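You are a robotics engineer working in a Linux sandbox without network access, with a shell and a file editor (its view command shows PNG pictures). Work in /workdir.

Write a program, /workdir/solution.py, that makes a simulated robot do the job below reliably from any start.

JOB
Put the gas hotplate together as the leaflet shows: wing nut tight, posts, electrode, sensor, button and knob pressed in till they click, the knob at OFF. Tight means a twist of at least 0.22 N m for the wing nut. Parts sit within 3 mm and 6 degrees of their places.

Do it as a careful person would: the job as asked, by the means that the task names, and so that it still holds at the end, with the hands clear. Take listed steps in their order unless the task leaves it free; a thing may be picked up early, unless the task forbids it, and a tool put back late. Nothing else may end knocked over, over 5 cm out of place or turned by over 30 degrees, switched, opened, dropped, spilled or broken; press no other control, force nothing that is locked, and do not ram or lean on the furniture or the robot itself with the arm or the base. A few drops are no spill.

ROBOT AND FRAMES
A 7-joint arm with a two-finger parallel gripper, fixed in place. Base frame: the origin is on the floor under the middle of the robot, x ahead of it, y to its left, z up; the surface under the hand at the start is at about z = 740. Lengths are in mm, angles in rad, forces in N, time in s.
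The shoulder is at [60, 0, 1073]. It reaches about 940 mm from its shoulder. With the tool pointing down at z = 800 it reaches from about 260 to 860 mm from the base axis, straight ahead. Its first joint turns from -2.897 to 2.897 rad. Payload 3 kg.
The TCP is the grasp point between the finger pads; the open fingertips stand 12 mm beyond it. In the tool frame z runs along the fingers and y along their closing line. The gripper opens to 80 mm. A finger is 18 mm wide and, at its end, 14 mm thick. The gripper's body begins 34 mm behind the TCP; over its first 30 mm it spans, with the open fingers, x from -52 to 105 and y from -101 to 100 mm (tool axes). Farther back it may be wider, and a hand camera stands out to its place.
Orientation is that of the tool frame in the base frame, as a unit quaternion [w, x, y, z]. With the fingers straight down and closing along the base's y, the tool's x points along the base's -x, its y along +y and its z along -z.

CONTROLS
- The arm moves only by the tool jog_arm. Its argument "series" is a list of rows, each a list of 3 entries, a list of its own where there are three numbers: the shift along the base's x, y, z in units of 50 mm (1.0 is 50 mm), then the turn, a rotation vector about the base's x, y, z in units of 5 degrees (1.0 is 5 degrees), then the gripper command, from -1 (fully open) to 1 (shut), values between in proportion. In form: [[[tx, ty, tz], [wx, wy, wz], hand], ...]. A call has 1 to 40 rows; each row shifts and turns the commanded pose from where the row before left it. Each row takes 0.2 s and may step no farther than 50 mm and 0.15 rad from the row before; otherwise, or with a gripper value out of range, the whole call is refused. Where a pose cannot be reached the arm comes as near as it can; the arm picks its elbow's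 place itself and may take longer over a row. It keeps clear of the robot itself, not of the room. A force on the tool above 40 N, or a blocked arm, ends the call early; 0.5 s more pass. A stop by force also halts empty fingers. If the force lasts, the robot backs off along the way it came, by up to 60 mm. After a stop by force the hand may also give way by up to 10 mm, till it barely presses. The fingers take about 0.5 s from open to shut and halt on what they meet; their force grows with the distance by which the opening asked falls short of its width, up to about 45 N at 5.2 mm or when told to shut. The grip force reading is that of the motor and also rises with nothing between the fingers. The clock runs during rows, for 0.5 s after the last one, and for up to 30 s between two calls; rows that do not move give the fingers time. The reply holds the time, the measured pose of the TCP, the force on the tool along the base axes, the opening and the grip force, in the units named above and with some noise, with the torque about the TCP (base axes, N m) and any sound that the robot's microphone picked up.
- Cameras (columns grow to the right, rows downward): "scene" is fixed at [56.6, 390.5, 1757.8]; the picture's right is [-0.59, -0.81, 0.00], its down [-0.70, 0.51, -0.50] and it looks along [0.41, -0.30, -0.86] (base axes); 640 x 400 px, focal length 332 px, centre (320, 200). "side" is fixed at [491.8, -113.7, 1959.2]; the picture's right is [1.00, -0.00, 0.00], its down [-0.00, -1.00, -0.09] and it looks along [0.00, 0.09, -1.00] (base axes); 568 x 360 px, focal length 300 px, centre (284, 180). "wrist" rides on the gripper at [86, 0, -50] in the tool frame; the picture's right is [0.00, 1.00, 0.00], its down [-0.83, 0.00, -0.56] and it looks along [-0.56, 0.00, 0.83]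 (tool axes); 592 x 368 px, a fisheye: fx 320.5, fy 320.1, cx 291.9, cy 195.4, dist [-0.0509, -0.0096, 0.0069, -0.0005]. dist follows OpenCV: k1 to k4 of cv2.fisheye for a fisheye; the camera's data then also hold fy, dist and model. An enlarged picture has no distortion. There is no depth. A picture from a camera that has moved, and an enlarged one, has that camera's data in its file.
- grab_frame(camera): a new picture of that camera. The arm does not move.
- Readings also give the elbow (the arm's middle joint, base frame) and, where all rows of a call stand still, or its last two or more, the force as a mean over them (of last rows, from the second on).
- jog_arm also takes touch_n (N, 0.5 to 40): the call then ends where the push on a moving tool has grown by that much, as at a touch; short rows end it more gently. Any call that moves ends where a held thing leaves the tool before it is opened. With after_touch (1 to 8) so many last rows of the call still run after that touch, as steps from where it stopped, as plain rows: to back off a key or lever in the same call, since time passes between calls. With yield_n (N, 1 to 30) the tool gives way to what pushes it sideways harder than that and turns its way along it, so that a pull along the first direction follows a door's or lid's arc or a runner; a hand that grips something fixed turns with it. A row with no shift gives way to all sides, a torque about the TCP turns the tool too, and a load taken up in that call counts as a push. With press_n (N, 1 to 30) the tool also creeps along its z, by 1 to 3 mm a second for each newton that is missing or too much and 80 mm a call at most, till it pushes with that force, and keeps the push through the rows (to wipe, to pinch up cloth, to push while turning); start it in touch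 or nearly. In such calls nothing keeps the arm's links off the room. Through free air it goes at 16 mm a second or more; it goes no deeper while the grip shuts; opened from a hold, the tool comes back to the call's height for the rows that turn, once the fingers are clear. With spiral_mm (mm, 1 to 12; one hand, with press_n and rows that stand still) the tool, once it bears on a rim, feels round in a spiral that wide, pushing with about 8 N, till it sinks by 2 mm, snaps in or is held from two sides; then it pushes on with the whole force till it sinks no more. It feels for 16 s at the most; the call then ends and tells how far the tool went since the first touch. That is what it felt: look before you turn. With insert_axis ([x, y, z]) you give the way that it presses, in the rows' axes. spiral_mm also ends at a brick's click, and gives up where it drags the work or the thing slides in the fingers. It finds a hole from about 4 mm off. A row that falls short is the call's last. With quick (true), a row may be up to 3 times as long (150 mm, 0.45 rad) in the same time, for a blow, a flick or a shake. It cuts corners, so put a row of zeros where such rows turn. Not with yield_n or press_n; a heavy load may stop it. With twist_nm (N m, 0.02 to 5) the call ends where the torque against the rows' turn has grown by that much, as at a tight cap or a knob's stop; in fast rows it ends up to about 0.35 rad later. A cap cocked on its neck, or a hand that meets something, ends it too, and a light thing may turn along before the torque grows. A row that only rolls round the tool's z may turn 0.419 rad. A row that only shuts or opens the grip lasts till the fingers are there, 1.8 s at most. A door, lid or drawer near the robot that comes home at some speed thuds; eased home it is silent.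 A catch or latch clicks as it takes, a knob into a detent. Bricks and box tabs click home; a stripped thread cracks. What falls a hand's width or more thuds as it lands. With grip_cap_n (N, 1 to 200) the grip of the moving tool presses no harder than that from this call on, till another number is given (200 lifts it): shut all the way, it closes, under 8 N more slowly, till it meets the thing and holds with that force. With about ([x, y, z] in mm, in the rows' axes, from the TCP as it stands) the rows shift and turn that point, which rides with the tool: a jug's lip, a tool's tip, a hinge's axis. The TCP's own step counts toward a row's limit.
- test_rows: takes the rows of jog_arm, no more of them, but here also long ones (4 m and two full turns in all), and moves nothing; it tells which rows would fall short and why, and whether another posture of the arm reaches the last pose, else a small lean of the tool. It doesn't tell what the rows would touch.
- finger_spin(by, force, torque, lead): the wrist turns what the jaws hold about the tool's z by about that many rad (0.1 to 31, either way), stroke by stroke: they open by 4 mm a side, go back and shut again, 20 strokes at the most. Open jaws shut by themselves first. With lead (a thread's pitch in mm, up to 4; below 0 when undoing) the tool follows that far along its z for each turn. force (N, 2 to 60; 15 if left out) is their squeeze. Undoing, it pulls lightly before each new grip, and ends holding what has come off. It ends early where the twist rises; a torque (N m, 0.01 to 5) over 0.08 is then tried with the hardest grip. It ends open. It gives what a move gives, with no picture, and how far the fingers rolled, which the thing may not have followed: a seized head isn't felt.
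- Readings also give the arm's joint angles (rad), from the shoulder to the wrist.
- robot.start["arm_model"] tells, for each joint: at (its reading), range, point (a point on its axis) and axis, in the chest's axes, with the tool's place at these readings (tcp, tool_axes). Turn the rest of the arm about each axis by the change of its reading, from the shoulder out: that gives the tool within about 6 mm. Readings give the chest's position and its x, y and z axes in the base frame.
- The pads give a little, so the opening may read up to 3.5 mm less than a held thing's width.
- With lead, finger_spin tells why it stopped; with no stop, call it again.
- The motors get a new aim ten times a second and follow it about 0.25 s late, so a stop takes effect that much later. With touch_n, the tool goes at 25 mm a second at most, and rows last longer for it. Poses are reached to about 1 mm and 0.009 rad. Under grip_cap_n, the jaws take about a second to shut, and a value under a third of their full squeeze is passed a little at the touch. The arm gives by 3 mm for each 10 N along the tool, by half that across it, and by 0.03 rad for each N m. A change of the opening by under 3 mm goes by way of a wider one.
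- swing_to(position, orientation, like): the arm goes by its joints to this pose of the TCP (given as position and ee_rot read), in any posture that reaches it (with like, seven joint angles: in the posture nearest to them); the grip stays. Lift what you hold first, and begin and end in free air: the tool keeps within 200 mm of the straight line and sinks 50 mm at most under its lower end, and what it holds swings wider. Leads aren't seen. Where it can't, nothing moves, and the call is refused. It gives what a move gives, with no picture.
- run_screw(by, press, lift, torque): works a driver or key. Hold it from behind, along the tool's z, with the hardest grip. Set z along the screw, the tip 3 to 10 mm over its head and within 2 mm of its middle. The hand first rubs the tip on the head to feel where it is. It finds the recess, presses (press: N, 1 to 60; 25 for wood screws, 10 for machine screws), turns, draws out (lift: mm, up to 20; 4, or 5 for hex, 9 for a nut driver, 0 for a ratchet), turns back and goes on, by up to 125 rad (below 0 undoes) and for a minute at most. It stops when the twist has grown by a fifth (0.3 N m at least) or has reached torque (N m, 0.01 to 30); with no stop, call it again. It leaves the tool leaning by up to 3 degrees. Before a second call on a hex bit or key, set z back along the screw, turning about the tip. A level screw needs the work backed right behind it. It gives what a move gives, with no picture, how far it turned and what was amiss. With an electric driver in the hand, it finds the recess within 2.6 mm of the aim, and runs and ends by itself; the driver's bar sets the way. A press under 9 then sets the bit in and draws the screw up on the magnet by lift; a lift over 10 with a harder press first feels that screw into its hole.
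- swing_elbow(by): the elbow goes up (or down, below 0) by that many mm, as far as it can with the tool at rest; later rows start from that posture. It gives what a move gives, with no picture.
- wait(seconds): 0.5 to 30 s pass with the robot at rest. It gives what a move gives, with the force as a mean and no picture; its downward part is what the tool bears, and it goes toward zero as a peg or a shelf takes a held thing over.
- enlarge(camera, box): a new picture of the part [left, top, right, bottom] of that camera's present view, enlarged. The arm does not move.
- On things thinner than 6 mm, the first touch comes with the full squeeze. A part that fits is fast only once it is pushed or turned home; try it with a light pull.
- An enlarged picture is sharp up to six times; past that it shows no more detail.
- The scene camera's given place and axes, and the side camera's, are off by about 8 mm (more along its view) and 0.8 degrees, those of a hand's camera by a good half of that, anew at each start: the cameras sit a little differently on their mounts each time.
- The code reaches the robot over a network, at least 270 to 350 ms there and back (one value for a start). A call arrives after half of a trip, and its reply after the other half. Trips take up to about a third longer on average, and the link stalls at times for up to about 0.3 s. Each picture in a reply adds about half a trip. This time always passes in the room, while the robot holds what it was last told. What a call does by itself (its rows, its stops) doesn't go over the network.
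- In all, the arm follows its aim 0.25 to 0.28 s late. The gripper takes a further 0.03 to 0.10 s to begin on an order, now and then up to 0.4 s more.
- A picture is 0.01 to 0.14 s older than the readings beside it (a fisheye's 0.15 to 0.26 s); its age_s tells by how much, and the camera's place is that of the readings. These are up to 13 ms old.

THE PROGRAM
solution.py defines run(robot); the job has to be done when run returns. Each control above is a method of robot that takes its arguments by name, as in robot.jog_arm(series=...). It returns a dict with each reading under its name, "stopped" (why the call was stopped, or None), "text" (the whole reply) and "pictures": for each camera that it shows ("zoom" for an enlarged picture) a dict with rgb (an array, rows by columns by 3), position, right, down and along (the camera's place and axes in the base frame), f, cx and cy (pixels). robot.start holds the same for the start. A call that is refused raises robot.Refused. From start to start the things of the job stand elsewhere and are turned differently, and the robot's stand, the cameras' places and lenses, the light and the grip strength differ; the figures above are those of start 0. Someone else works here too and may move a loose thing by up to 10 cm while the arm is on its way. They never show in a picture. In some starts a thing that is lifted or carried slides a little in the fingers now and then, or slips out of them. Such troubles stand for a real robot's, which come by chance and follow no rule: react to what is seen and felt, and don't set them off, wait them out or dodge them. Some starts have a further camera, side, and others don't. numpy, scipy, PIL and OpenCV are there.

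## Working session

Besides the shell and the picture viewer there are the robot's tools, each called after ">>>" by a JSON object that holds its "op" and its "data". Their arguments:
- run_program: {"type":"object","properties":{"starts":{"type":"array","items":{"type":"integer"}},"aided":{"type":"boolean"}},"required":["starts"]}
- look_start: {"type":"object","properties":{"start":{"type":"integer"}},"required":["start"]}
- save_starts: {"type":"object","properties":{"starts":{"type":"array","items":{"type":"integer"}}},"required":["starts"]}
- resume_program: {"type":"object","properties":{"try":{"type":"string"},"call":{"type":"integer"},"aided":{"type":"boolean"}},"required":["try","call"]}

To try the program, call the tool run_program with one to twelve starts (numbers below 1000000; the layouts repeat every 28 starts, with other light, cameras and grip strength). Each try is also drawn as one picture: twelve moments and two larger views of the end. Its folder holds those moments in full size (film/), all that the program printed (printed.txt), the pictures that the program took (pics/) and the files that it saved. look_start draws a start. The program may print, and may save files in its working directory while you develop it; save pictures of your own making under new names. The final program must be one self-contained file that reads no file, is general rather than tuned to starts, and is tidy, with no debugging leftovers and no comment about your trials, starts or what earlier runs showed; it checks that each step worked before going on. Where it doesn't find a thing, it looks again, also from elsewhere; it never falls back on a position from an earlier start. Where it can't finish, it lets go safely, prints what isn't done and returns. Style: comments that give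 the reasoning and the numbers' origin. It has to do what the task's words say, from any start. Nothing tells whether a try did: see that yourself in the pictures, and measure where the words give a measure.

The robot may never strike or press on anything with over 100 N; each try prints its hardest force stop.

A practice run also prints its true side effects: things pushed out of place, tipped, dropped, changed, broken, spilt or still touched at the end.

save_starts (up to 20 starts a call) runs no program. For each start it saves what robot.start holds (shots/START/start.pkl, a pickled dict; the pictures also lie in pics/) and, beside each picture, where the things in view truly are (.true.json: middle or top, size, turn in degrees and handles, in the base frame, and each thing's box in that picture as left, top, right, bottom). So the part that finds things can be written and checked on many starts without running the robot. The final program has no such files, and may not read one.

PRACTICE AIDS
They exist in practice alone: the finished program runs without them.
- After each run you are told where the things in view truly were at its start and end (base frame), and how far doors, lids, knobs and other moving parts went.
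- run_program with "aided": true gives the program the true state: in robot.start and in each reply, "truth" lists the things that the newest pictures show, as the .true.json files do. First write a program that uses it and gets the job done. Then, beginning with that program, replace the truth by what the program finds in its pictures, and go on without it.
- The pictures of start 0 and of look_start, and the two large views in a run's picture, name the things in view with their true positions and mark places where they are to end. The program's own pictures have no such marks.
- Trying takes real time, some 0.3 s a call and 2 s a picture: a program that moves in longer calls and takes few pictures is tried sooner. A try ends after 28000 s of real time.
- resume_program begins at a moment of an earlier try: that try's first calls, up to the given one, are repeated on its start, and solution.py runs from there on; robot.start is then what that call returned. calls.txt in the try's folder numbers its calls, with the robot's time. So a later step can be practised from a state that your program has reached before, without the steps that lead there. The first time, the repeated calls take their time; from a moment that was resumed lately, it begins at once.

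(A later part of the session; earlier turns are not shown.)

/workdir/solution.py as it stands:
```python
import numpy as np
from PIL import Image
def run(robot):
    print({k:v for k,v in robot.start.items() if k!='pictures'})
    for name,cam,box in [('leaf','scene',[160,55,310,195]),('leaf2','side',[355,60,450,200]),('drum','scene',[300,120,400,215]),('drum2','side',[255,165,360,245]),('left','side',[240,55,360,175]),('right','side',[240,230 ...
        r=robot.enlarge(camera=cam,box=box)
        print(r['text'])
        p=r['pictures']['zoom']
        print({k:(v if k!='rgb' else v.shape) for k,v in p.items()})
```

View /tmp/sc0.png

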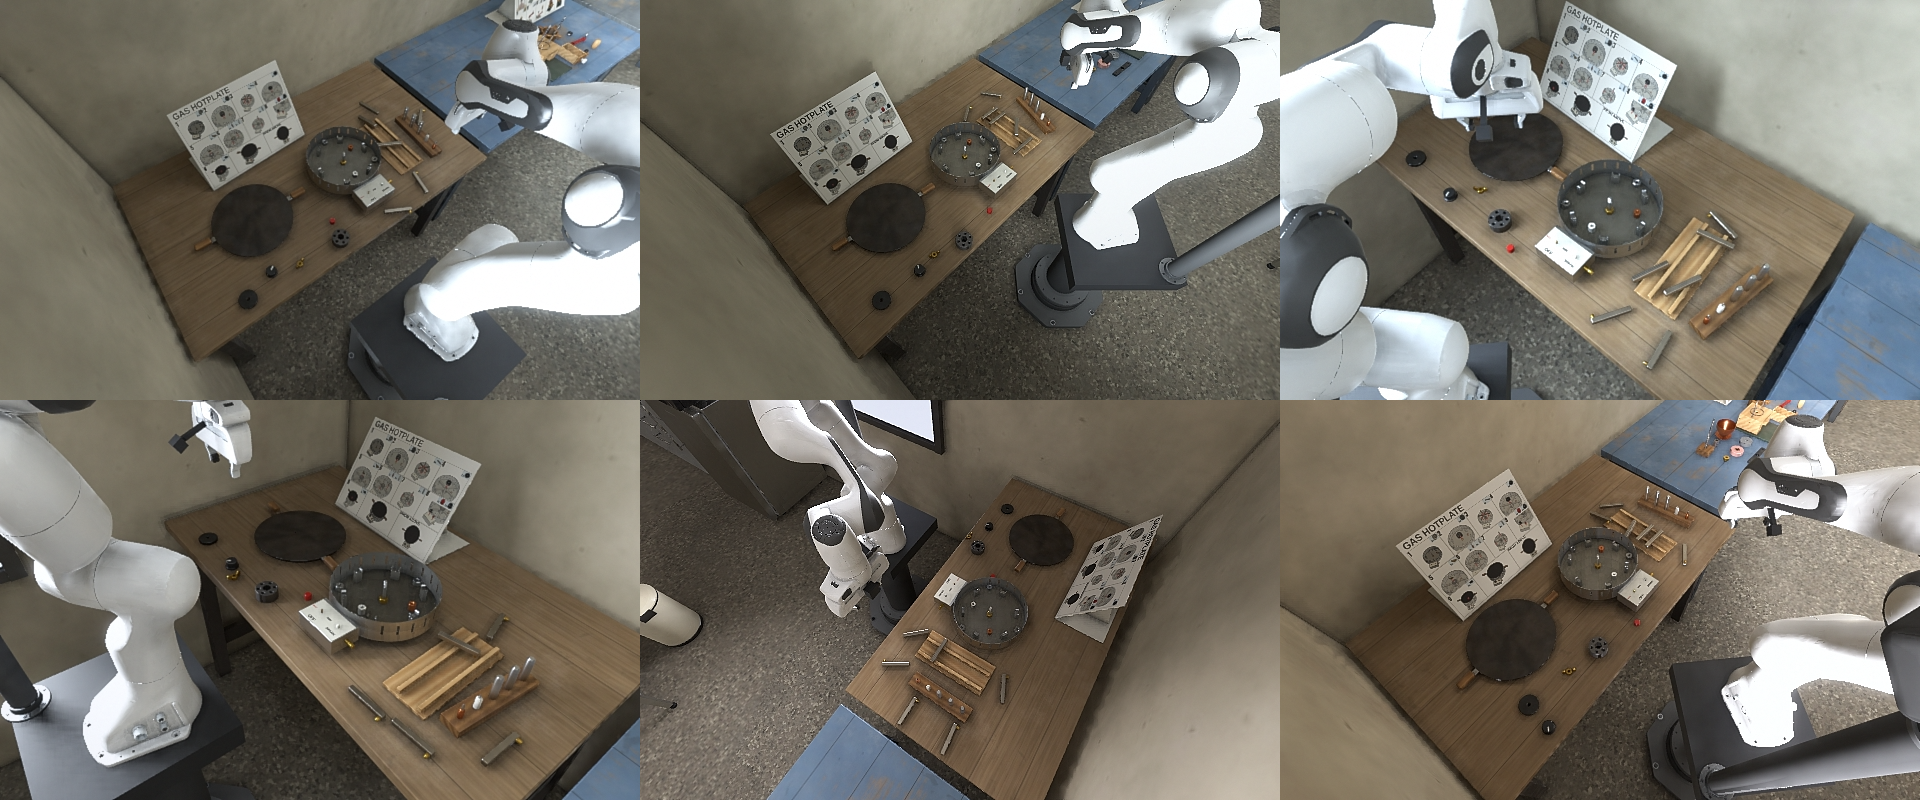

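View /tmp/sc6.png

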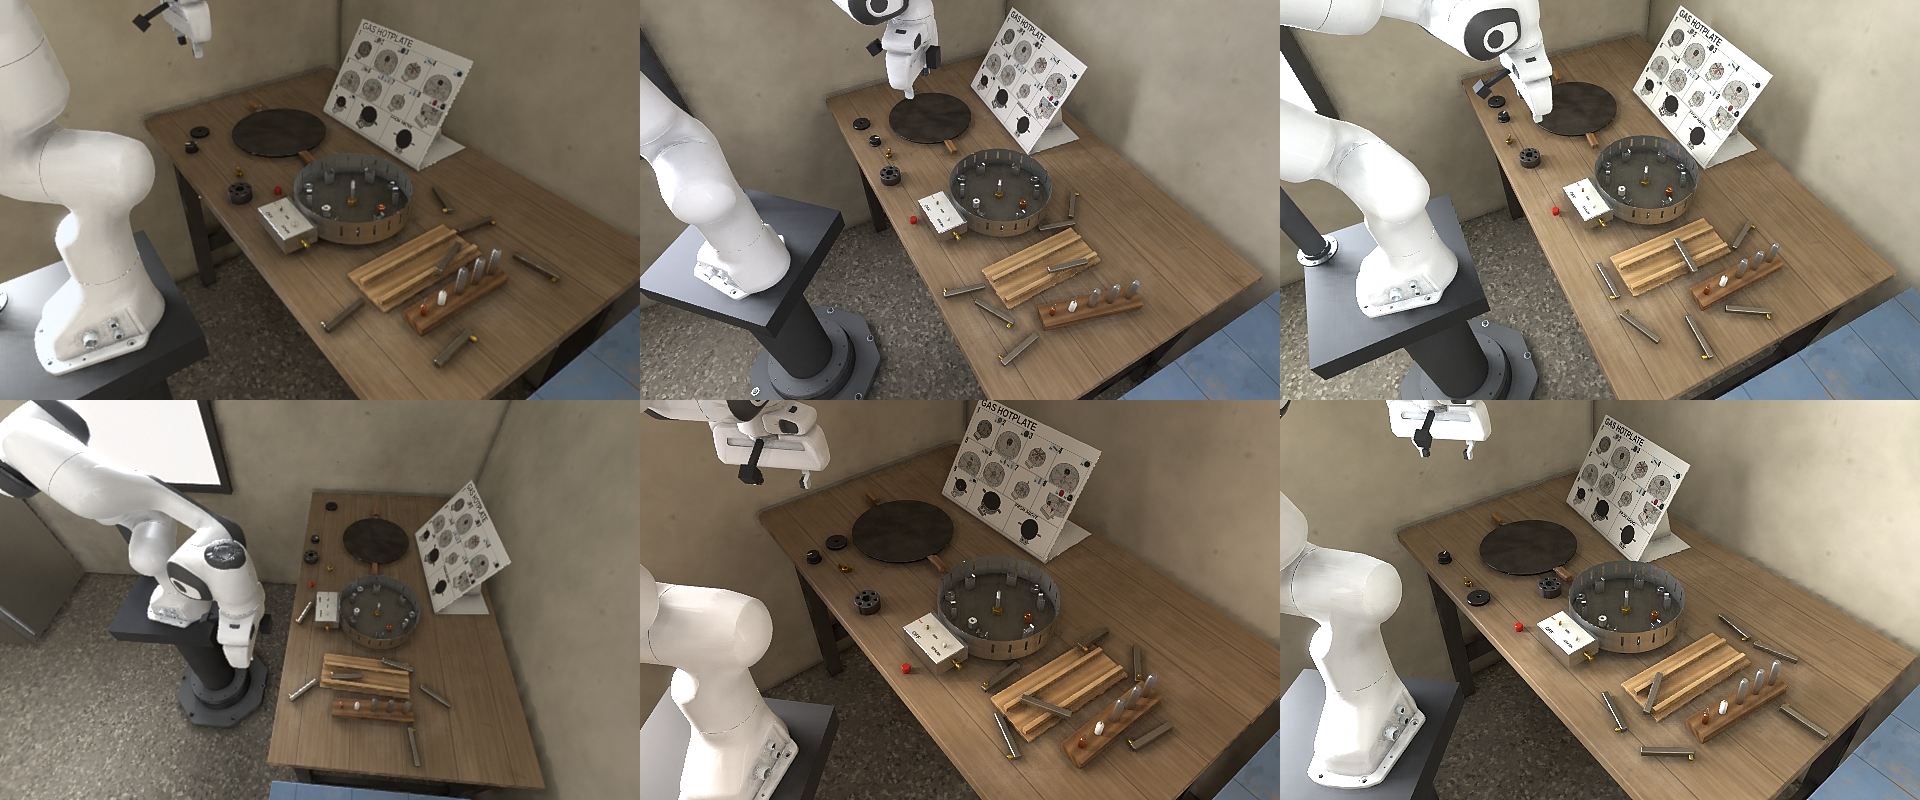

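```bash
cd /workdir; cat > /tmp/m.py <<'EOF'
import pickle, numpy as np, json, glob
for s in range(14):
    T={}
    for f in glob.glob(f'shots/{s}/pics/*.true.json'):
        for t in json.load(open(f))['things']:
            T[(t['name'],tuple(t['centre']))]=t
    print('---',s)
    for k in sorted(T):
        t=T[k]
        print('  ',t['name'],[int(x) for x in t['centre']],int(t['yaw']),t['tilt'], t['size'] if s==0 or 'kn' in t['name'] or 'butt' in t['name'] else '', {a:b for a,b in t.items() if a not in('name','centre','yaw','tilt','size','box','foot_top_z')} or '',end=';')
    print()
EOF
python3 /tmp/m.py
```

```text
--- 0
   burner arm [352, -146, 747] 62 90 [98.0, 14.0, 23.0] ;   burner arm [395, -299, 747] 166 90 [98.0, 14.0, 23.0] ;   burner arm [587, -309, 762] -119 0 [98.0, 14.0, 23.0] ;   burner arm [626, -528, 747] 130 90 [98.0, 14.0, 23.0] ;   burner arm [736, -325, 751] 5 12 [98.0, 14.0, 23.0] ;   burner arm [798, -392, 747] -167 90 [98.0, 14.0, 23.0] ;   burner cover [393, 428, 745] -42 0 [58.0, 58.0, 11.0] ;   burner hub [386, 81, 754] -75 0 [59.0, 59.0, 28.0] ;   crepe plate [624, 279, 752] -93 0 [416.0, 280.0, 24.0] ;   flame sensor [475, -438, 776] -94 0 [12.0, 12.0, 56.0] ;   gas hotplate drum [583, -110, 784] -91 0 [270.0, 347.0, 88.0] ;   plate post [565, -444, 788] -94 0 [16.0, 16.0, 76.0] ;   plate post [609, -448, 788] -94 0 [16.0, 16.0, 76.0] ;   plate post [654, -451, 788] -94 0 [16.0, 16.0, 76.0] ;   spark electrode [520, -441, 776] -94 0 [13.0, 13.0, 55.0] ;   wing nut [394, 238, 749] -71 0 [40.0, 18.0, 19.0] ;
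--- 1
   burner arm [276, -347, 759] 35 20  ;   burner arm [294, -445, 762] -96 0  ;   burner arm [371, -493, 762] -136 0  ;   burner arm [388, -663, 747] -11 90  ;   burner arm [402, -524, 762] -136 0  ;   burner arm [497, -543, 747] 78 90  ;   burner cover [775, 264, 745] -136 0  ;   burner hub [518, 68, 754] 142 0  ;   crepe plate [795, -31, 752] -142 0  ;   flame sensor [159, -459, 776] -153 0  ;   gas hotplate drum [485, -259, 784] -135 0  ;   plate post [201, -539, 788] -153 0  ;   plate post [221, -579, 788] -153 0  ;   plate post [242, -619, 788] -153 0  ;   spark electrode [180, -499, 776] -153 0  ;   wing nut [617, 115, 749] -153 0  ;
--- 2
   burner arm [116, -463, 747] -39 90  ;   burner arm [206, -367, 747] -76 90  ;   burner arm [251, -543, 762] -71 6  ;   burner arm [297, -476, 752] 108 24  ;   burner arm [368, -650, 762] 54 0  ;   burner arm [418, -683, 747] -152 90  ;   burner cover [725, 151, 745] -37 0  ;   burner hub [479, -104, 754] -101 0  ;   crepe plate [752, -141, 752] -137 0  ;   flame sensor [160, -578, 776] -148 0  ;   gas hotplate drum [450, -365, 784] -135 0  ;   plate post [208, -654, 788] -148 0  ;   plate post [232, -692, 788] -148 0  ;   plate post [256, -730, 788] -148 0  ;   spark electrode [184, -616, 776] -148 0  ;   wing nut [592, -45, 749] -102 0  ;
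--- 3
   burner arm [384, -238, 747] 93 90  ;   burner arm [402, -350, 747] 95 90  ;   burner arm [521, -468, 747] 180 90  ;   burner arm [649, -250, 762] 105 0  ;   burner arm [785, -260, 747] -163 90  ;   burner arm [796, -3, 747] -107 90  ;   burner cover [397, 499, 745] 102 0  ;   burner hub [405, 172, 754] 153 0  ;   crepe plate [633, 350, 752] -96 0  ;   flame sensor [504, -378, 776] -95 0  ;   gas hotplate drum [577, -40, 784] -90 0  ;   plate post [593, -385, 788] -95 0  ;   plate post [638, -389, 788] -95 0  ;   plate post [683, -393, 788] -95 0  ;   spark electrode [548, -381, 776] -95 0  ;   wing nut [371, 287, 749] -175 0  ;
--- 4
   burner arm [420, -296, 747] -140 6  ;   burner arm [423, -424, 747] 32 90  ;   burner arm [533, -308, 762] -89 0  ;   burner arm [562, -532, 747] -88 90  ;   burner arm [725, -529, 747] -83 90  ;   burner arm [795, -297, 747] -65 90  ;   burner cover [411, 435, 745] -72 0  ;   burner hub [412, 164, 754] -174 0  ;   crepe plate [621, 354, 752] -94 0  ;   flame sensor [533, -436, 776] -91 0  ;   gas hotplate drum [576, -90, 784] -90 0  ;   plate post [623, -437, 788] -91 0  ;   plate post [668, -438, 788] -91 0  ;   plate post [713, -438, 788] -91 0  ;   spark electrode [578, -437, 776] -91 0  ;   wing nut [346, 199, 749] -104 0  ;
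--- 5
   burner arm [571, 84, 751] -13 180  ;   burner arm [638, 187, 762] -47 0  ;   burner arm [671, 217, 762] -47 0  ;   burner arm [688, 273, 761] -35 13  ;   burner arm [780, 375, 752] 51 91  ;   burner arm [852, 322, 747] -88 90  ;   burner cover [80, 646, 745] -41 0  ;   burner hub [233, 434, 754] 100 0  ;   crepe plate [296, 702, 752] -44 0  ;   flame sensor [734, 43, 776] -40 0  ;   gas hotplate drum [507, 379, 784] -45 0  ;   plate post [791, 112, 788] -40 0  ;   plate post [820, 146, 788] -40 0  ;   plate post [849, 181, 788] -40 0  ;   spark electrode [763, 77, 776] -40 0  ;   wing nut [166, 528, 749] 98 0  ;
--- 6
   burner arm [394, -237, 747] 9 90  ;   burner arm [509, -411, 747] -172 90  ;   burner arm [646, -258, 762] -160 0  ;   burner arm [787, -365, 747] 100 90  ;   burner arm [788, -211, 747] 172 90  ;   burner arm [792, -93, 747] 68 90  ;   burner cover [442, 551, 745] -90 0  ;   burner hub [401, 198, 754] 108 0  ;   crepe plate [637, 414, 752] -95 0  ;   flame sensor [506, -330, 776] -91 0  ;   gas hotplate drum [556, 1, 784] -92 0  ;   plate post [596, -331, 788] -91 0  ;   plate post [641, -331, 788] -91 0  ;   plate post [686, -332, 788] -91 0  ;   spark electrode [551, -330, 776] -91 0  ;   wing nut [441, 286, 749] 76 0  ;
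--- 7
   burner arm [555, 79, 747] 31 90  ;   burner arm [634, 38, 747] 163 90  ;   burner arm [701, -21, 747] 55 90  ;   burner arm [734, 328, 747] 29 90  ;   burner arm [771, 413, 747] -88 90  ;   burner arm [775, 195, 762] 31 0  ;   burner cover [53, 578, 745] -92 0  ;   burner hub [248, 369, 754] 101 0  ;   crepe plate [262, 676, 752] 131 0  ;   flame sensor [757, 67, 776] -60 0  ;   gas hotplate drum [542, 344, 784] -45 0  ;   plate post [836, 111, 788] -60 0  ;   plate post [875, 133, 788] -60 0  ;   plate post [914, 155, 788] -60 0  ;   spark electrode [797, 89, 776] -60 0  ;   wing nut [204, 460, 749] 104 0  ;
--- 8
   burner arm [422, -216, 747] 90 90  ;   burner arm [441, -345, 747] -66 90  ;   burner arm [532, -418, 747] 85 90  ;   burner arm [614, -247, 762] 84 0  ;   burner arm [664, -422, 747] 149 90  ;   burner arm [786, -255, 747] -152 90  ;   burner cover [403, 548, 745] -72 0  ;   burner hub [406, 236, 754] -171 0  ;   crepe plate [617, 402, 752] -96 0  ;   flame sensor [603, -347, 776] -88 0  ;   gas hotplate drum [608, -5, 784] -88 0  ;   plate post [693, -344, 788] -88 0  ;   plate post [738, -343, 788] -88 0  ;   plate post [783, -342, 788] -88 0  ;   spark electrode [648, -346, 776] -88 0  ;   wing nut [378, 342, 749] -117 0  ;
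--- 9
   burner arm [474, -3, 747] 68 90  ;   burner arm [502, -286, 747] 43 90  ;   burner arm [631, -233, 755] 6 90  ;   burner arm [791, -188, 751] 163 1  ;   burner arm [826, -423, 747] -82 90  ;   burner arm [901, -272, 747] -34 90  ;   burner cover [532, 617, 745] -116 0  ;   burner hub [471, 268, 754] -94 0  ;   crepe plate [733, 396, 752] 88 0  ;   flame sensor [620, -335, 776] -90 0  ;   gas hotplate drum [692, -2, 784] -89 0  ;   plate post [710, -335, 788] -90 0  ;   plate post [755, -335, 788] -90 0  ;   plate post [800, -335, 788] -90 0  ;   spark electrode [665, -335, 776] -90 0  ;   wing nut [551, 219, 749] -95 0  ;
--- 10
   burner arm [140, -466, 747] 27 90  ;   burner arm [180, -736, 747] -53 90  ;   burner arm [201, -540, 762] -107 0  ;   burner arm [274, -450, 751] -43 180  ;   burner arm [347, -732, 751] -4 180  ;   burner arm [396, -647, 754] -44 89  ;   burner cover [656, 21, 745] -142 0  ;   burner hub [439, -125, 754] -90 0  ;   crepe plate [732, -145, 752] -138 0  ;   flame sensor [131, -605, 776] -135 0  ;   gas hotplate drum [415, -401, 784] -135 0  ;   plate post [194, -668, 788] -135 0  ;   plate post [226, -700, 788] -135 0  ;   plate post [258, -732, 788] -135 0  ;   spark electrode [162, -636, 776] -135 0  ;   wing nut [555, -35, 749] 78 0  ;
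--- 11
   burner arm [34, -565, 747] 95 90  ;   burner arm [118, -456, 747] 28 90  ;   burner arm [140, -831, 747] -131 90  ;   burner arm [164, -533, 757] -15 14  ;   burner arm [328, -807, 747] -116 90  ;   burner arm [396, -718, 747] 39 90  ;   burner cover [436, -90, 745] -142 0  ;   burner hub [488, -264, 754] -146 0  ;   crepe plate [680, -165, 752] -136 0  ;   flame sensor [102, -635, 776] -141 0  ;   gas hotplate drum [379, -436, 784] -135 0  ;   plate post [159, -704, 788] -141 0  ;   plate post [188, -739, 788] -141 0  ;   plate post [216, -774, 788] -141 0  ;   spark electrode [131, -670, 776] -141 0  ;   wing nut [492, -46, 749] -130 0  ;
--- 12
   burner arm [423, -246, 747] 87 90  ;   burner arm [564, -107, 762] -20 0  ;   burner arm [581, -339, 747] -118 90  ;   burner arm [645, -96, 762] -83 15  ;   burner arm [681, -311, 747] 152 90  ;   burner arm [806, -108, 747] -82 90  ;   burner cover [395, 684, 745] -115 0  ;   burner hub [446, 335, 754] -94 0  ;   crepe plate [639, 497, 752] -94 0  ;   flame sensor [556, -241, 776] -85 0  ;   gas hotplate drum [594, 105, 784] -89 0  ;   plate post [645, -233, 788] -85 0  ;   plate post [690, -229, 788] -85 0  ;   plate post [735, -225, 788] -85 0  ;   spark electrode [601, -237, 776] -85 0  ;   wing nut [402, 484, 749] 169 0  ;
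--- 13
   burner arm [397, -389, 747] -122 90  ;   burner arm [425, -266, 751] 5 1  ;   burner arm [508, -350, 762] -59 0  ;   burner arm [664, -509, 747] -29 90  ;   burner arm [769, -292, 747] -45 6  ;   burner arm [772, -434, 747] -96 90  ;   burner cover [395, 485, 745] 135 0  ;   burner hub [405, 155, 754] -17 0  ;   crepe plate [614, 310, 752] -92 0  ;   flame sensor [472, -439, 776] -92 0  ;   gas hotplate drum [561, -97, 784] -89 0  ;   plate post [562, -443, 788] -92 0  ;   plate post [607, -444, 788] -92 0  ;   plate post [651, -446, 788] -92 0  ;   spark electrode [517, -441, 776] -92 0  ;   wing nut [427, 246, 749] -75 0  ;
```

```bash
mkdir -p /workdir/dev; cd /workdir; cat > dev/base0.py <<'EOF'
import numpy as np, cv2, pickle, time
from scipy.spatial.transform import Rotation as Rot
from PIL import Image
def quat2R(q): return Rot.from_quat([q[1],q[2],q[3],q[0]]).as_matrix()
def R2quat(R):
    x,y,z,w=Rot.from_matrix(R).as_quat(); return [float(w),float(x),float(y),float(z)]
def Rz(a): return Rot.from_rotvec([0,0,a]).as_matrix()
DOWN=np.array([[-1.,0,0],[0,1,0],[0,0,-1]])
def down(yaw,pitch=0,roll=0): return Rz(yaw)@Rot.from_rotvec([0,pitch,0]).as_matrix()@Rot.from_rotvec([roll,0,0]).as_matrix()@DOWN
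class Arm:
    def __init__(s,robot):
        s.r=robot; s.last=robot.start; s.g=-1
        s.p=np.array(s.last['position']); s.R=quat2R(s.last['ee_rot'])
    def take(s,r):
        s.last=r; s.p=np.array(r['position']); s.R=quat2R(r['ee_rot']); return r
    def go(s,p,R=None,g=None,step=45,hold=0,**kw):
        R=s.R if R is None else R
        if g is not None: s.g=g
        d=np.array(p,float)-s.p; w=Rot.from_matrix(R@s.R.T).as_rotvec()
        n=int(max(1,np.ceil(np.linalg.norm(d)/step),np.ceil(np.linalg.norm(w)/0.14)))
        rows=[[(d/n/50).tolist(),(np.degrees(w)/n/5).tolist(),s.g]]*n+[[[0,0,0],[0,0,0],s.g]]*hold
        return s.take(s.r.jog_arm(series=rows,**kw))
EOF
cat dev/base0.py > solution.py; cat >> solution.py <<'EOF'
def run(robot):
    a=Arm(robot)
    r=a.go([620,130,1060],down(0.08,-0.35)); print(r['text'], list(r['pictures']))
    r=robot.grab_frame(camera='wrist'); print(r['text'], list(r['pictures']))
    p=r['pictures']['wrist']
    for j in range(3):
        for i in range(3):
            x0=116+i*120; y0=50+j*75
            r=robot.enlarge(camera='wrist',box=[x0-10,y0-6,x0+130,y0+81])
    print(r['text'],{k:v for k,v in r['pictures']['zoom'].items() if k!='rgb'})
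EOF
```

```text
(no output)
```

>>> {"op": "run_program", "data": {"starts": [0]}}

```text
start 0: the program ran to its end; ended at 10 s after 11 calls; force stops 0; side effects: none; picture: runs/003_start0/film.png
truly, at the start (base frame, mm): gas hotplate drum middle [583.0, -110.0, 784.0], turned -91.0 degrees; burner hub middle [386.0, 81.0, 754.0], turned -75.0 degrees; burner arm middle [395.0, -299.0, 747.0], turned 166.0 degrees; burner arm middle [626.0, -528.0, 747.0], turned 130.0 degrees; burner arm middle [798.0, -392.0, 747.0], turned -167.0 degrees; burner arm middle [352.0, -146.0, 747.0], turned 62.0 degrees; burner arm middle [587.0, -309.0, 762.0], turned -119.0 degrees; burner arm middle [736.0, -325.0, 751.0], turned 5.0 degrees; burner cover middle [393.0, 428.0, 745.0], turned -42.0 degrees; crepe plate middle [624.0, 279.0, 752.0], turned -93.0 degrees; wing nut middle [394.0, 238.0, 749.0], turned -71.0 degrees; plate post middle [565.0, -444.0, 788.0], turned -94.0 degrees; plate post middle [609.0, -448.0, 788.0], turned -94.0 degrees; plate post middle [654.0, -451.0, 788.0], turned -94.0 degrees; spark electrode middle [520.0, -441.0, 776.0], turned -94.0 degrees; flame sensor middle [475.0, -438.0, 776.0], turned -94.0 degrees
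truly, at the end (base frame, mm): gas hotplate drum middle [583.0, -110.0, 784.0], turned -91.0 degrees; burner hub middle [386.0, 81.0, 754.0], turned -75.0 degrees; burner arm middle [395.0, -299.0, 747.0], turned 166.0 degrees; burner arm middle [626.0, -528.0, 747.0], turned 130.0 degrees; burner arm middle [798.0, -392.0, 747.0], turned -167.0 degrees; burner arm middle [352.0, -146.0, 747.0], turned 62.0 degrees; burner arm middle [587.0, -309.0, 762.0], turned -119.0 degrees; burner arm middle [736.0, -325.0, 751.0], turned 5.0 degrees; burner cover middle [393.0, 428.0, 745.0], turned -42.0 degrees; crepe plate middle [624.0, 279.0, 752.0], turned -93.0 degrees; wing nut middle [394.0, 238.0, 749.0], turned -71.0 degrees; plate post middle [565.0, -444.0, 788.0], turned -94.0 degrees; plate post middle [609.0, -448.0, 788.0], turned -94.0 degrees; plate post middle [654.0, -451.0, 788.0], turned -94.0 degrees; gas knob middle [425.0, 326.0, 751.0], turned 32.0 degrees; red spark button middle [455.0, 63.0, 748.0], turned -90.0 degrees
time_s: 3.9
position: [619.1, 128.3, 1061.0]
ee_rot: [0.172, -0.038, 0.984, 0.008]
wrist_force: [-0.4, -0.5, -0.3]
wrist_torque: [0.01, -0.02, -0.01]
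width: 80.0
gripper_force: 0.0
joint angles: [0.468, -0.056, -0.236, 2.272, -0.113, 0.583, 0.237]
elbow: [122.9, 12.7, 1392.1]
joints allow a turn about the tool's z of: [1.745, -3.84]
chest position: [-0.0, 0.0, 1072.9]
chest axes: [[1.0, 0.0, 0.0], [0.0, 1.0, 0.0], [0.0, 0.0, 1.0]] []
taken ['wrist']
3.26 times; it has an f, cx and cy of its own {'position': array([ 521.6,  120.8, 1078.3]), 'right': array([-0.0776,  0.997 ,  0.0012]), 'down': array([0.5864, 0.0446, 0.8088]), 'along': array([ 0.8064,  0.0635, -0.5881]), 'f': 1043.3, 'cx': -178.3, 'cy': 128.4, 'age_s': 0.152}
```

```bash
cd /workdir; cat > dev/mont.py <<'EOF'
import sys
from PIL import Image
out=sys.argv[1]; nc=int(sys.argv[2]); ims=[Image.open(f).convert('RGB') for f in sys.argv[3:]]
w=max(i.width for i in ims); h=max(i.height for i in ims)
W=Image.new('RGB',(w*nc,h*((len(ims)+nc-1)//nc)))
for k,i in enumerate(ims): W.paste(i,((k%nc)*w,(k//nc)*h))
W.save(out)
EOF
ls runs/003_start0/pics; python3 dev/mont.py /tmp/a.png 3 runs/003_start0/pics/*zoom.png
```

```text
000_scene.json
000_scene.png
000_side.json
000_side.png
000_wrist.json
000_wrist.png
002_wrist.json
002_wrist.png
003_zoom.json
003_zoom.png
004_zoom.json
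004_zoom.png
006_zoom.json
006_zoom.png
007_zoom.json
007_zoom.png
008_zoom.json
008_zoom.png
009_zoom.json
009_zoom.png
010_zoom.json
010_zoom.png
011_zoom.json
011_zoom.png
012_zoom.json
012_zoom.png
```

View /tmp/a.png

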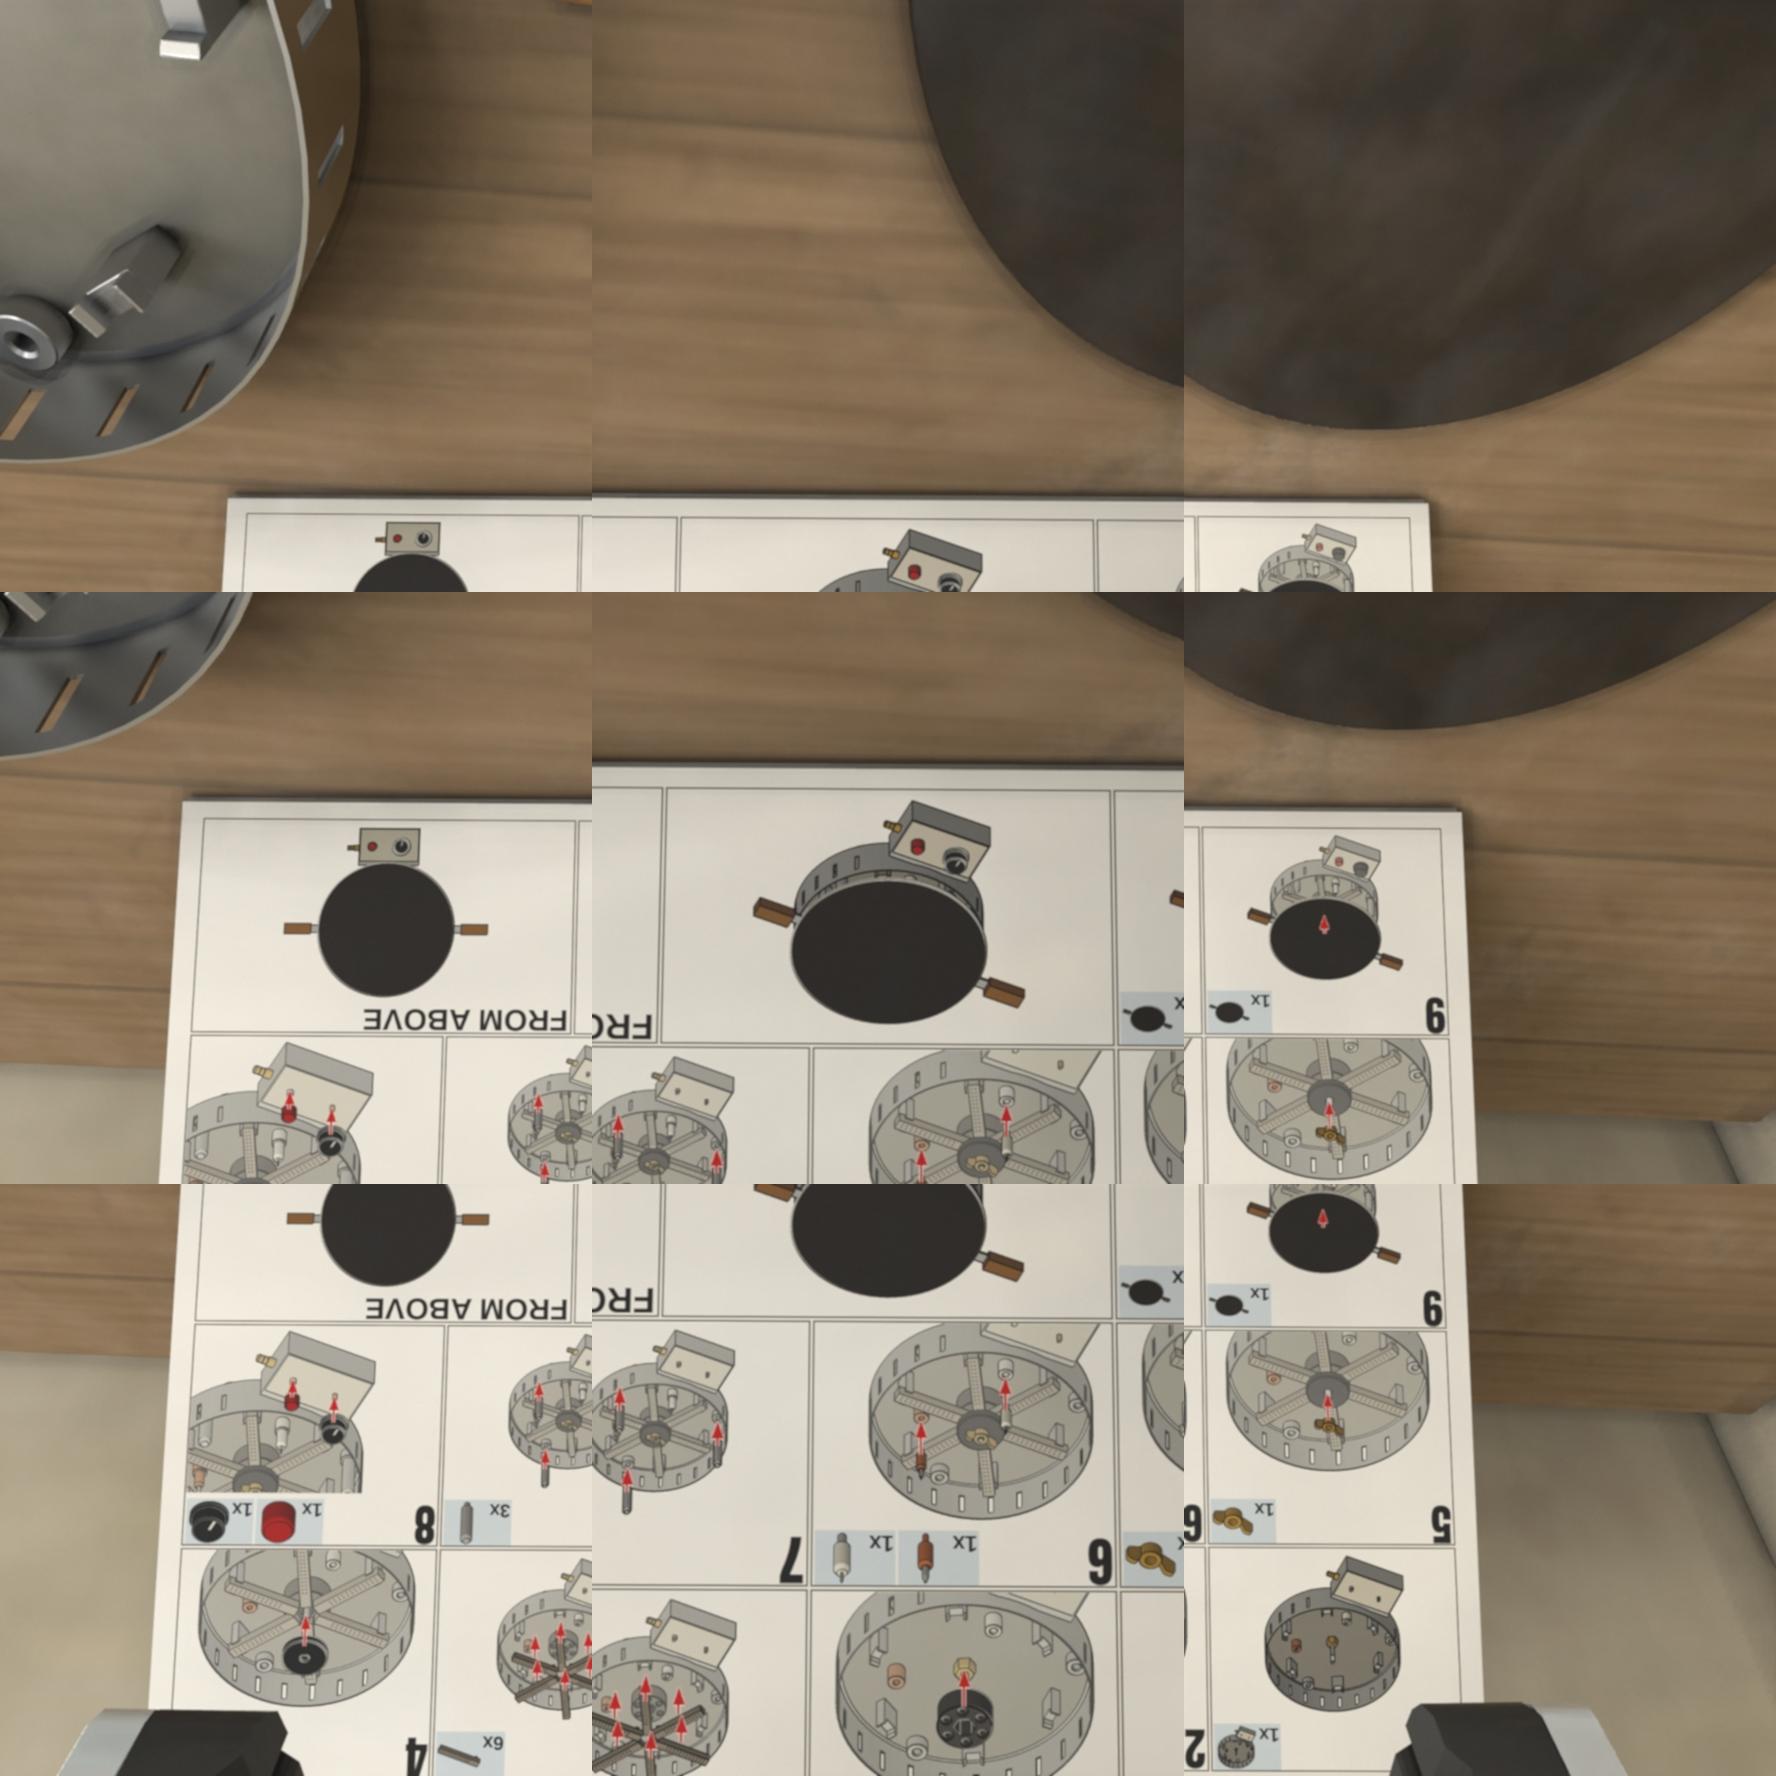

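```bash
cd /workdir; cat >> dev/base0.py <<'EOF'
def project(pic,P):
    d=np.atleast_2d(np.array(P,float))-pic['position']
    x=d@pic['right']; y=d@pic['down']; z=d@pic['along']
    if 'dist' in pic:
        r=np.hypot(x,y)+1e-9; t=np.arctan2(r,z); k=pic['dist']
        td=t*(1+k[0]*t**2+k[1]*t**4+k[2]*t**6+k[3]*t**8)
        return np.stack([pic['cx']+pic['f']*td*x/r,pic['cy']+pic['fy']*td*y/r],-1)
    return np.stack([pic['cx']+pic['f']*x/z,pic['cy']+pic['f']*y/z],-1)
CAM=np.array([86,0,-50.]); ALONG=np.array([-.5614,0,.8276])
def view_pose(target,dist,yaw,tilt):
    """camera looks at target from dist, its axis leaning tilt from the vertical"""
    R=down(yaw,0.596-tilt)
    return np.array(target)-R@(ALONG*dist+CAM),R
def zoom(robot,half,c=(292,195)):
    return robot.enlarge(camera='wrist',box=[c[0]-half,c[1]-half,c[0]+half,c[1]+half])['pictures']['zoom']
EOF
cat dev/base0.py > solution.py; cat >> solution.py <<'EOF'
def run(robot):
    a=Arm(robot)
    r=a.go([680,130,1090],down(0.08,-0.25))
    p=robot.grab_frame(camera='wrist')['pictures']['wrist']
    for c in [(200,320),(262,320),(330,320),(390,320),(200,270),(300,230)]:
        zoom(robot,49,c)
    for t,d,y,ti in [([583,-110,770],330,0,0.0),([583,-110,770],230,0,0.7),([386,81,754],190,0,0),([386,81,754],190,0.5,0.6),([394,238,749],190,0,0.6),([393,428,745],190,0,0.6),([425,326,751],190,0,0.6),([455,63,748],190,0,0.6),([395,-299,747],190,0,0.1),([395,-299,747],190,-1.2,0.7),([587,-309,762],190,0,0.5),([520,-441,776],220,-1.2,0.9),([430,-110,800],190,0,0.5),([624,120,750],190,0,0.8)]:
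        P,R=view_pose(t,d,y,ti)
        a.go([a.p[0],a.p[1],max(a.p[2],950)])
        a.go([P[0],P[1],max(P[2],950)],R)
        r=a.go(P,R,hold=2); print(P,r['position'],r['stopped'])
        zoom(robot,{330:160,230:160,220:100}.get(d,95 if t[2] in(747,762,800,750) else 60))
EOF
```

```text
(no output)
```

>>> {"op": "run_program", "data": {"starts": [0]}}

```text
start 0: the program crashed; ended at 5 s after 3 calls; force stops 0; side effects: none; picture: runs/004_start0/film.png
truly, at the start (base frame, mm): gas hotplate drum middle [583.0, -110.0, 784.0], turned -91.0 degrees; burner hub middle [386.0, 81.0, 754.0], turned -75.0 degrees; burner arm middle [395.0, -299.0, 747.0], turned 166.0 degrees; burner arm middle [626.0, -528.0, 747.0], turned 130.0 degrees; burner arm middle [798.0, -392.0, 747.0], turned -167.0 degrees; burner arm middle [352.0, -146.0, 747.0], turned 62.0 degrees; burner arm middle [587.0, -309.0, 762.0], turned -119.0 degrees; burner arm middle [736.0, -325.0, 751.0], turned 5.0 degrees; burner cover middle [393.0, 428.0, 745.0], turned -42.0 degrees; crepe plate middle [624.0, 279.0, 752.0], turned -93.0 degrees; wing nut middle [394.0, 238.0, 749.0], turned -71.0 degrees; plate post middle [565.0, -444.0, 788.0], turned -94.0 degrees; plate post middle [609.0, -448.0, 788.0], turned -94.0 degrees; plate post middle [654.0, -451.0, 788.0], turned -94.0 degrees; spark electrode middle [520.0, -441.0, 776.0], turned -94.0 degrees; flame sensor middle [475.0, -438.0, 776.0], turned -94.0 degrees
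truly, at the end (base frame, mm): gas hotplate drum middle [583.0, -110.0, 784.0], turned -91.0 degrees; burner hub middle [386.0, 81.0, 754.0], turned -75.0 degrees; burner arm middle [395.0, -299.0, 747.0], turned 166.0 degrees; burner arm middle [626.0, -528.0, 747.0], turned 130.0 degrees; burner arm middle [798.0, -392.0, 747.0], turned -167.0 degrees; burner arm middle [352.0, -146.0, 747.0], turned 62.0 degrees; burner arm middle [587.0, -309.0, 762.0], turned -119.0 degrees; burner arm middle [736.0, -325.0, 751.0], turned 5.0 degrees; burner cover middle [393.0, 428.0, 745.0], turned -42.0 degrees; crepe plate middle [624.0, 279.0, 752.0], turned -93.0 degrees; wing nut middle [394.0, 238.0, 749.0], turned -71.0 degrees; plate post middle [565.0, -444.0, 788.0], turned -94.0 degrees; plate post middle [609.0, -448.0, 788.0], turned -94.0 degrees; plate post middle [654.0, -451.0, 788.0], turned -94.0 degrees; gas knob middle [425.0, 326.0, 751.0], turned 32.0 degrees; red spark button middle [455.0, 63.0, 748.0], turned -90.0 degrees
Traceback (most recent call last):
  File "solution.py", line 43, in run
    zoom(robot,49,c)
    ~~~~^^^^^^^^^^^^
  File "solution.py", line 37, in zoom
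    return robot.enlarge(camera='wrist',box=[c[0]-half,c[1]-half,c[0]+half,c[1]+half])['pictures']['zoom']
           ~~~~~~~~~~~~~^^^^^^^^^^^^^^^^^^^^^^^^^^^^^^^^^^^^^^^^^^^^^^^^^^^^^^^^^^^^^^
Refused: 369 is not a number from 0 to 368
```

```bash
cd /workdir; sed -i 's/,320)/,318)/g' solution.py
```

```text
(no output)
```

>>> {"op": "run_program", "data": {"starts": [0]}}

```text
start 0: the program ran to its end; ended at 93 s after 64 calls; force stops 0; side effects: none; picture: runs/005_start0/film.png
truly, at the start (base frame, mm): gas hotplate drum middle [583.0, -110.0, 784.0], turned -91.0 degrees; burner hub middle [386.0, 81.0, 754.0], turned -75.0 degrees; burner arm middle [395.0, -299.0, 747.0], turned 166.0 degrees; burner arm middle [626.0, -528.0, 747.0], turned 130.0 degrees; burner arm middle [798.0, -392.0, 747.0], turned -167.0 degrees; burner arm middle [352.0, -146.0, 747.0], turned 62.0 degrees; burner arm middle [587.0, -309.0, 762.0], turned -119.0 degrees; burner arm middle [736.0, -325.0, 751.0], turned 5.0 degrees; burner cover middle [393.0, 428.0, 745.0], turned -42.0 degrees; crepe plate middle [624.0, 279.0, 752.0], turned -93.0 degrees; wing nut middle [394.0, 238.0, 749.0], turned -71.0 degrees; plate post middle [565.0, -444.0, 788.0], turned -94.0 degrees; plate post middle [609.0, -448.0, 788.0], turned -94.0 degrees; plate post middle [654.0, -451.0, 788.0], turned -94.0 degrees; spark electrode middle [520.0, -441.0, 776.0], turned -94.0 degrees; flame sensor middle [475.0, -438.0, 776.0], turned -94.0 degrees
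truly, at the end (base frame, mm): gas hotplate drum middle [583.0, -110.0, 784.0], turned -91.0 degrees; burner hub middle [386.0, 81.0, 754.0], turned -75.0 degrees; burner arm middle [395.0, -299.0, 747.0], turned 166.0 degrees; burner arm middle [626.0, -528.0, 747.0], turned 130.0 degrees; burner arm middle [798.0, -392.0, 747.0], turned -167.0 degrees; burner arm middle [352.0, -146.0, 747.0], turned 62.0 degrees; burner arm middle [587.0, -309.0, 762.0], turned -119.0 degrees; burner arm middle [736.0, -325.0, 751.0], turned 5.0 degrees; burner cover middle [393.0, 428.0, 745.0], turned -42.0 degrees; crepe plate middle [624.0, 279.0, 752.0], turned -93.0 degrees; wing nut middle [394.0, 238.0, 749.0], turned -71.0 degrees; plate post middle [565.0, -444.0, 788.0], turned -94.0 degrees; plate post middle [609.0, -448.0, 788.0], turned -94.0 degrees; plate post middle [654.0, -451.0, 788.0], turned -94.0 degrees; gas knob middle [425.0, 326.0, 751.0], turned 32.0 degrees; red spark button middle [455.0, 63.0, 748.0], turned -90.0 degrees
[ 626.09069322 -110.         1010.36080476] [626.0, -110.5, 1010.8] None
[ 525.5410995  -110.          905.11307391] [526.2, -110.7, 905.7] None
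[429.09705991  81.         854.35438465] [429.3, 80.4, 854.5] None
[367.48756301  70.88660958 861.16047827] [366.0, 69.5, 861.0] None
[372.90519047 238.         856.16047827] [373.4, 236.9, 855.6] None
[371.90519047 428.         852.16047827] [373.8, 427.5, 851.4] None
[403.90519047 326.         858.16047827] [402.2, 327.2, 858.1] None
[433.90519047  63.         855.16047827] [434.4, 61.8, 857.2] None
[ 427.86303302 -299.          851.15555747] [427.2, -298.2, 851.9] None
[ 383.51774516 -269.4658996   851.51915532] [382.6, -269.9, 853.3] None
[ 576.70877333 -309.          870.73108914] [575.6, -308.1, 872.4] None
[ 492.70632219 -370.79652234  890.78845815] [491.7, -370.2, 890.2] None
[ 419.70877333 -110.          908.73108914] [419.3, -110.3, 909.9] None
[582.03618171 120.         850.83351153] [581.9, 121.8, 849.7] None
```

```bash
cd /workdir; F=($(ls runs/005_start0/pics/*zoom.png)); echo ${#F[@]}; python3 dev/mont.py /tmp/a.png 3 ${F[@]:0:6}; python3 -c "
from PIL import Image; Image.open('/tmp/a.png').rotate(180).save('/tmp/a.png')"; python3 dev/mont.py /tmp/b.png 3 ${F[@]:6:6};  python3 dev/mont.py /tmp/c.png 3 ${F[@]:12:9}
```

```text
20
```

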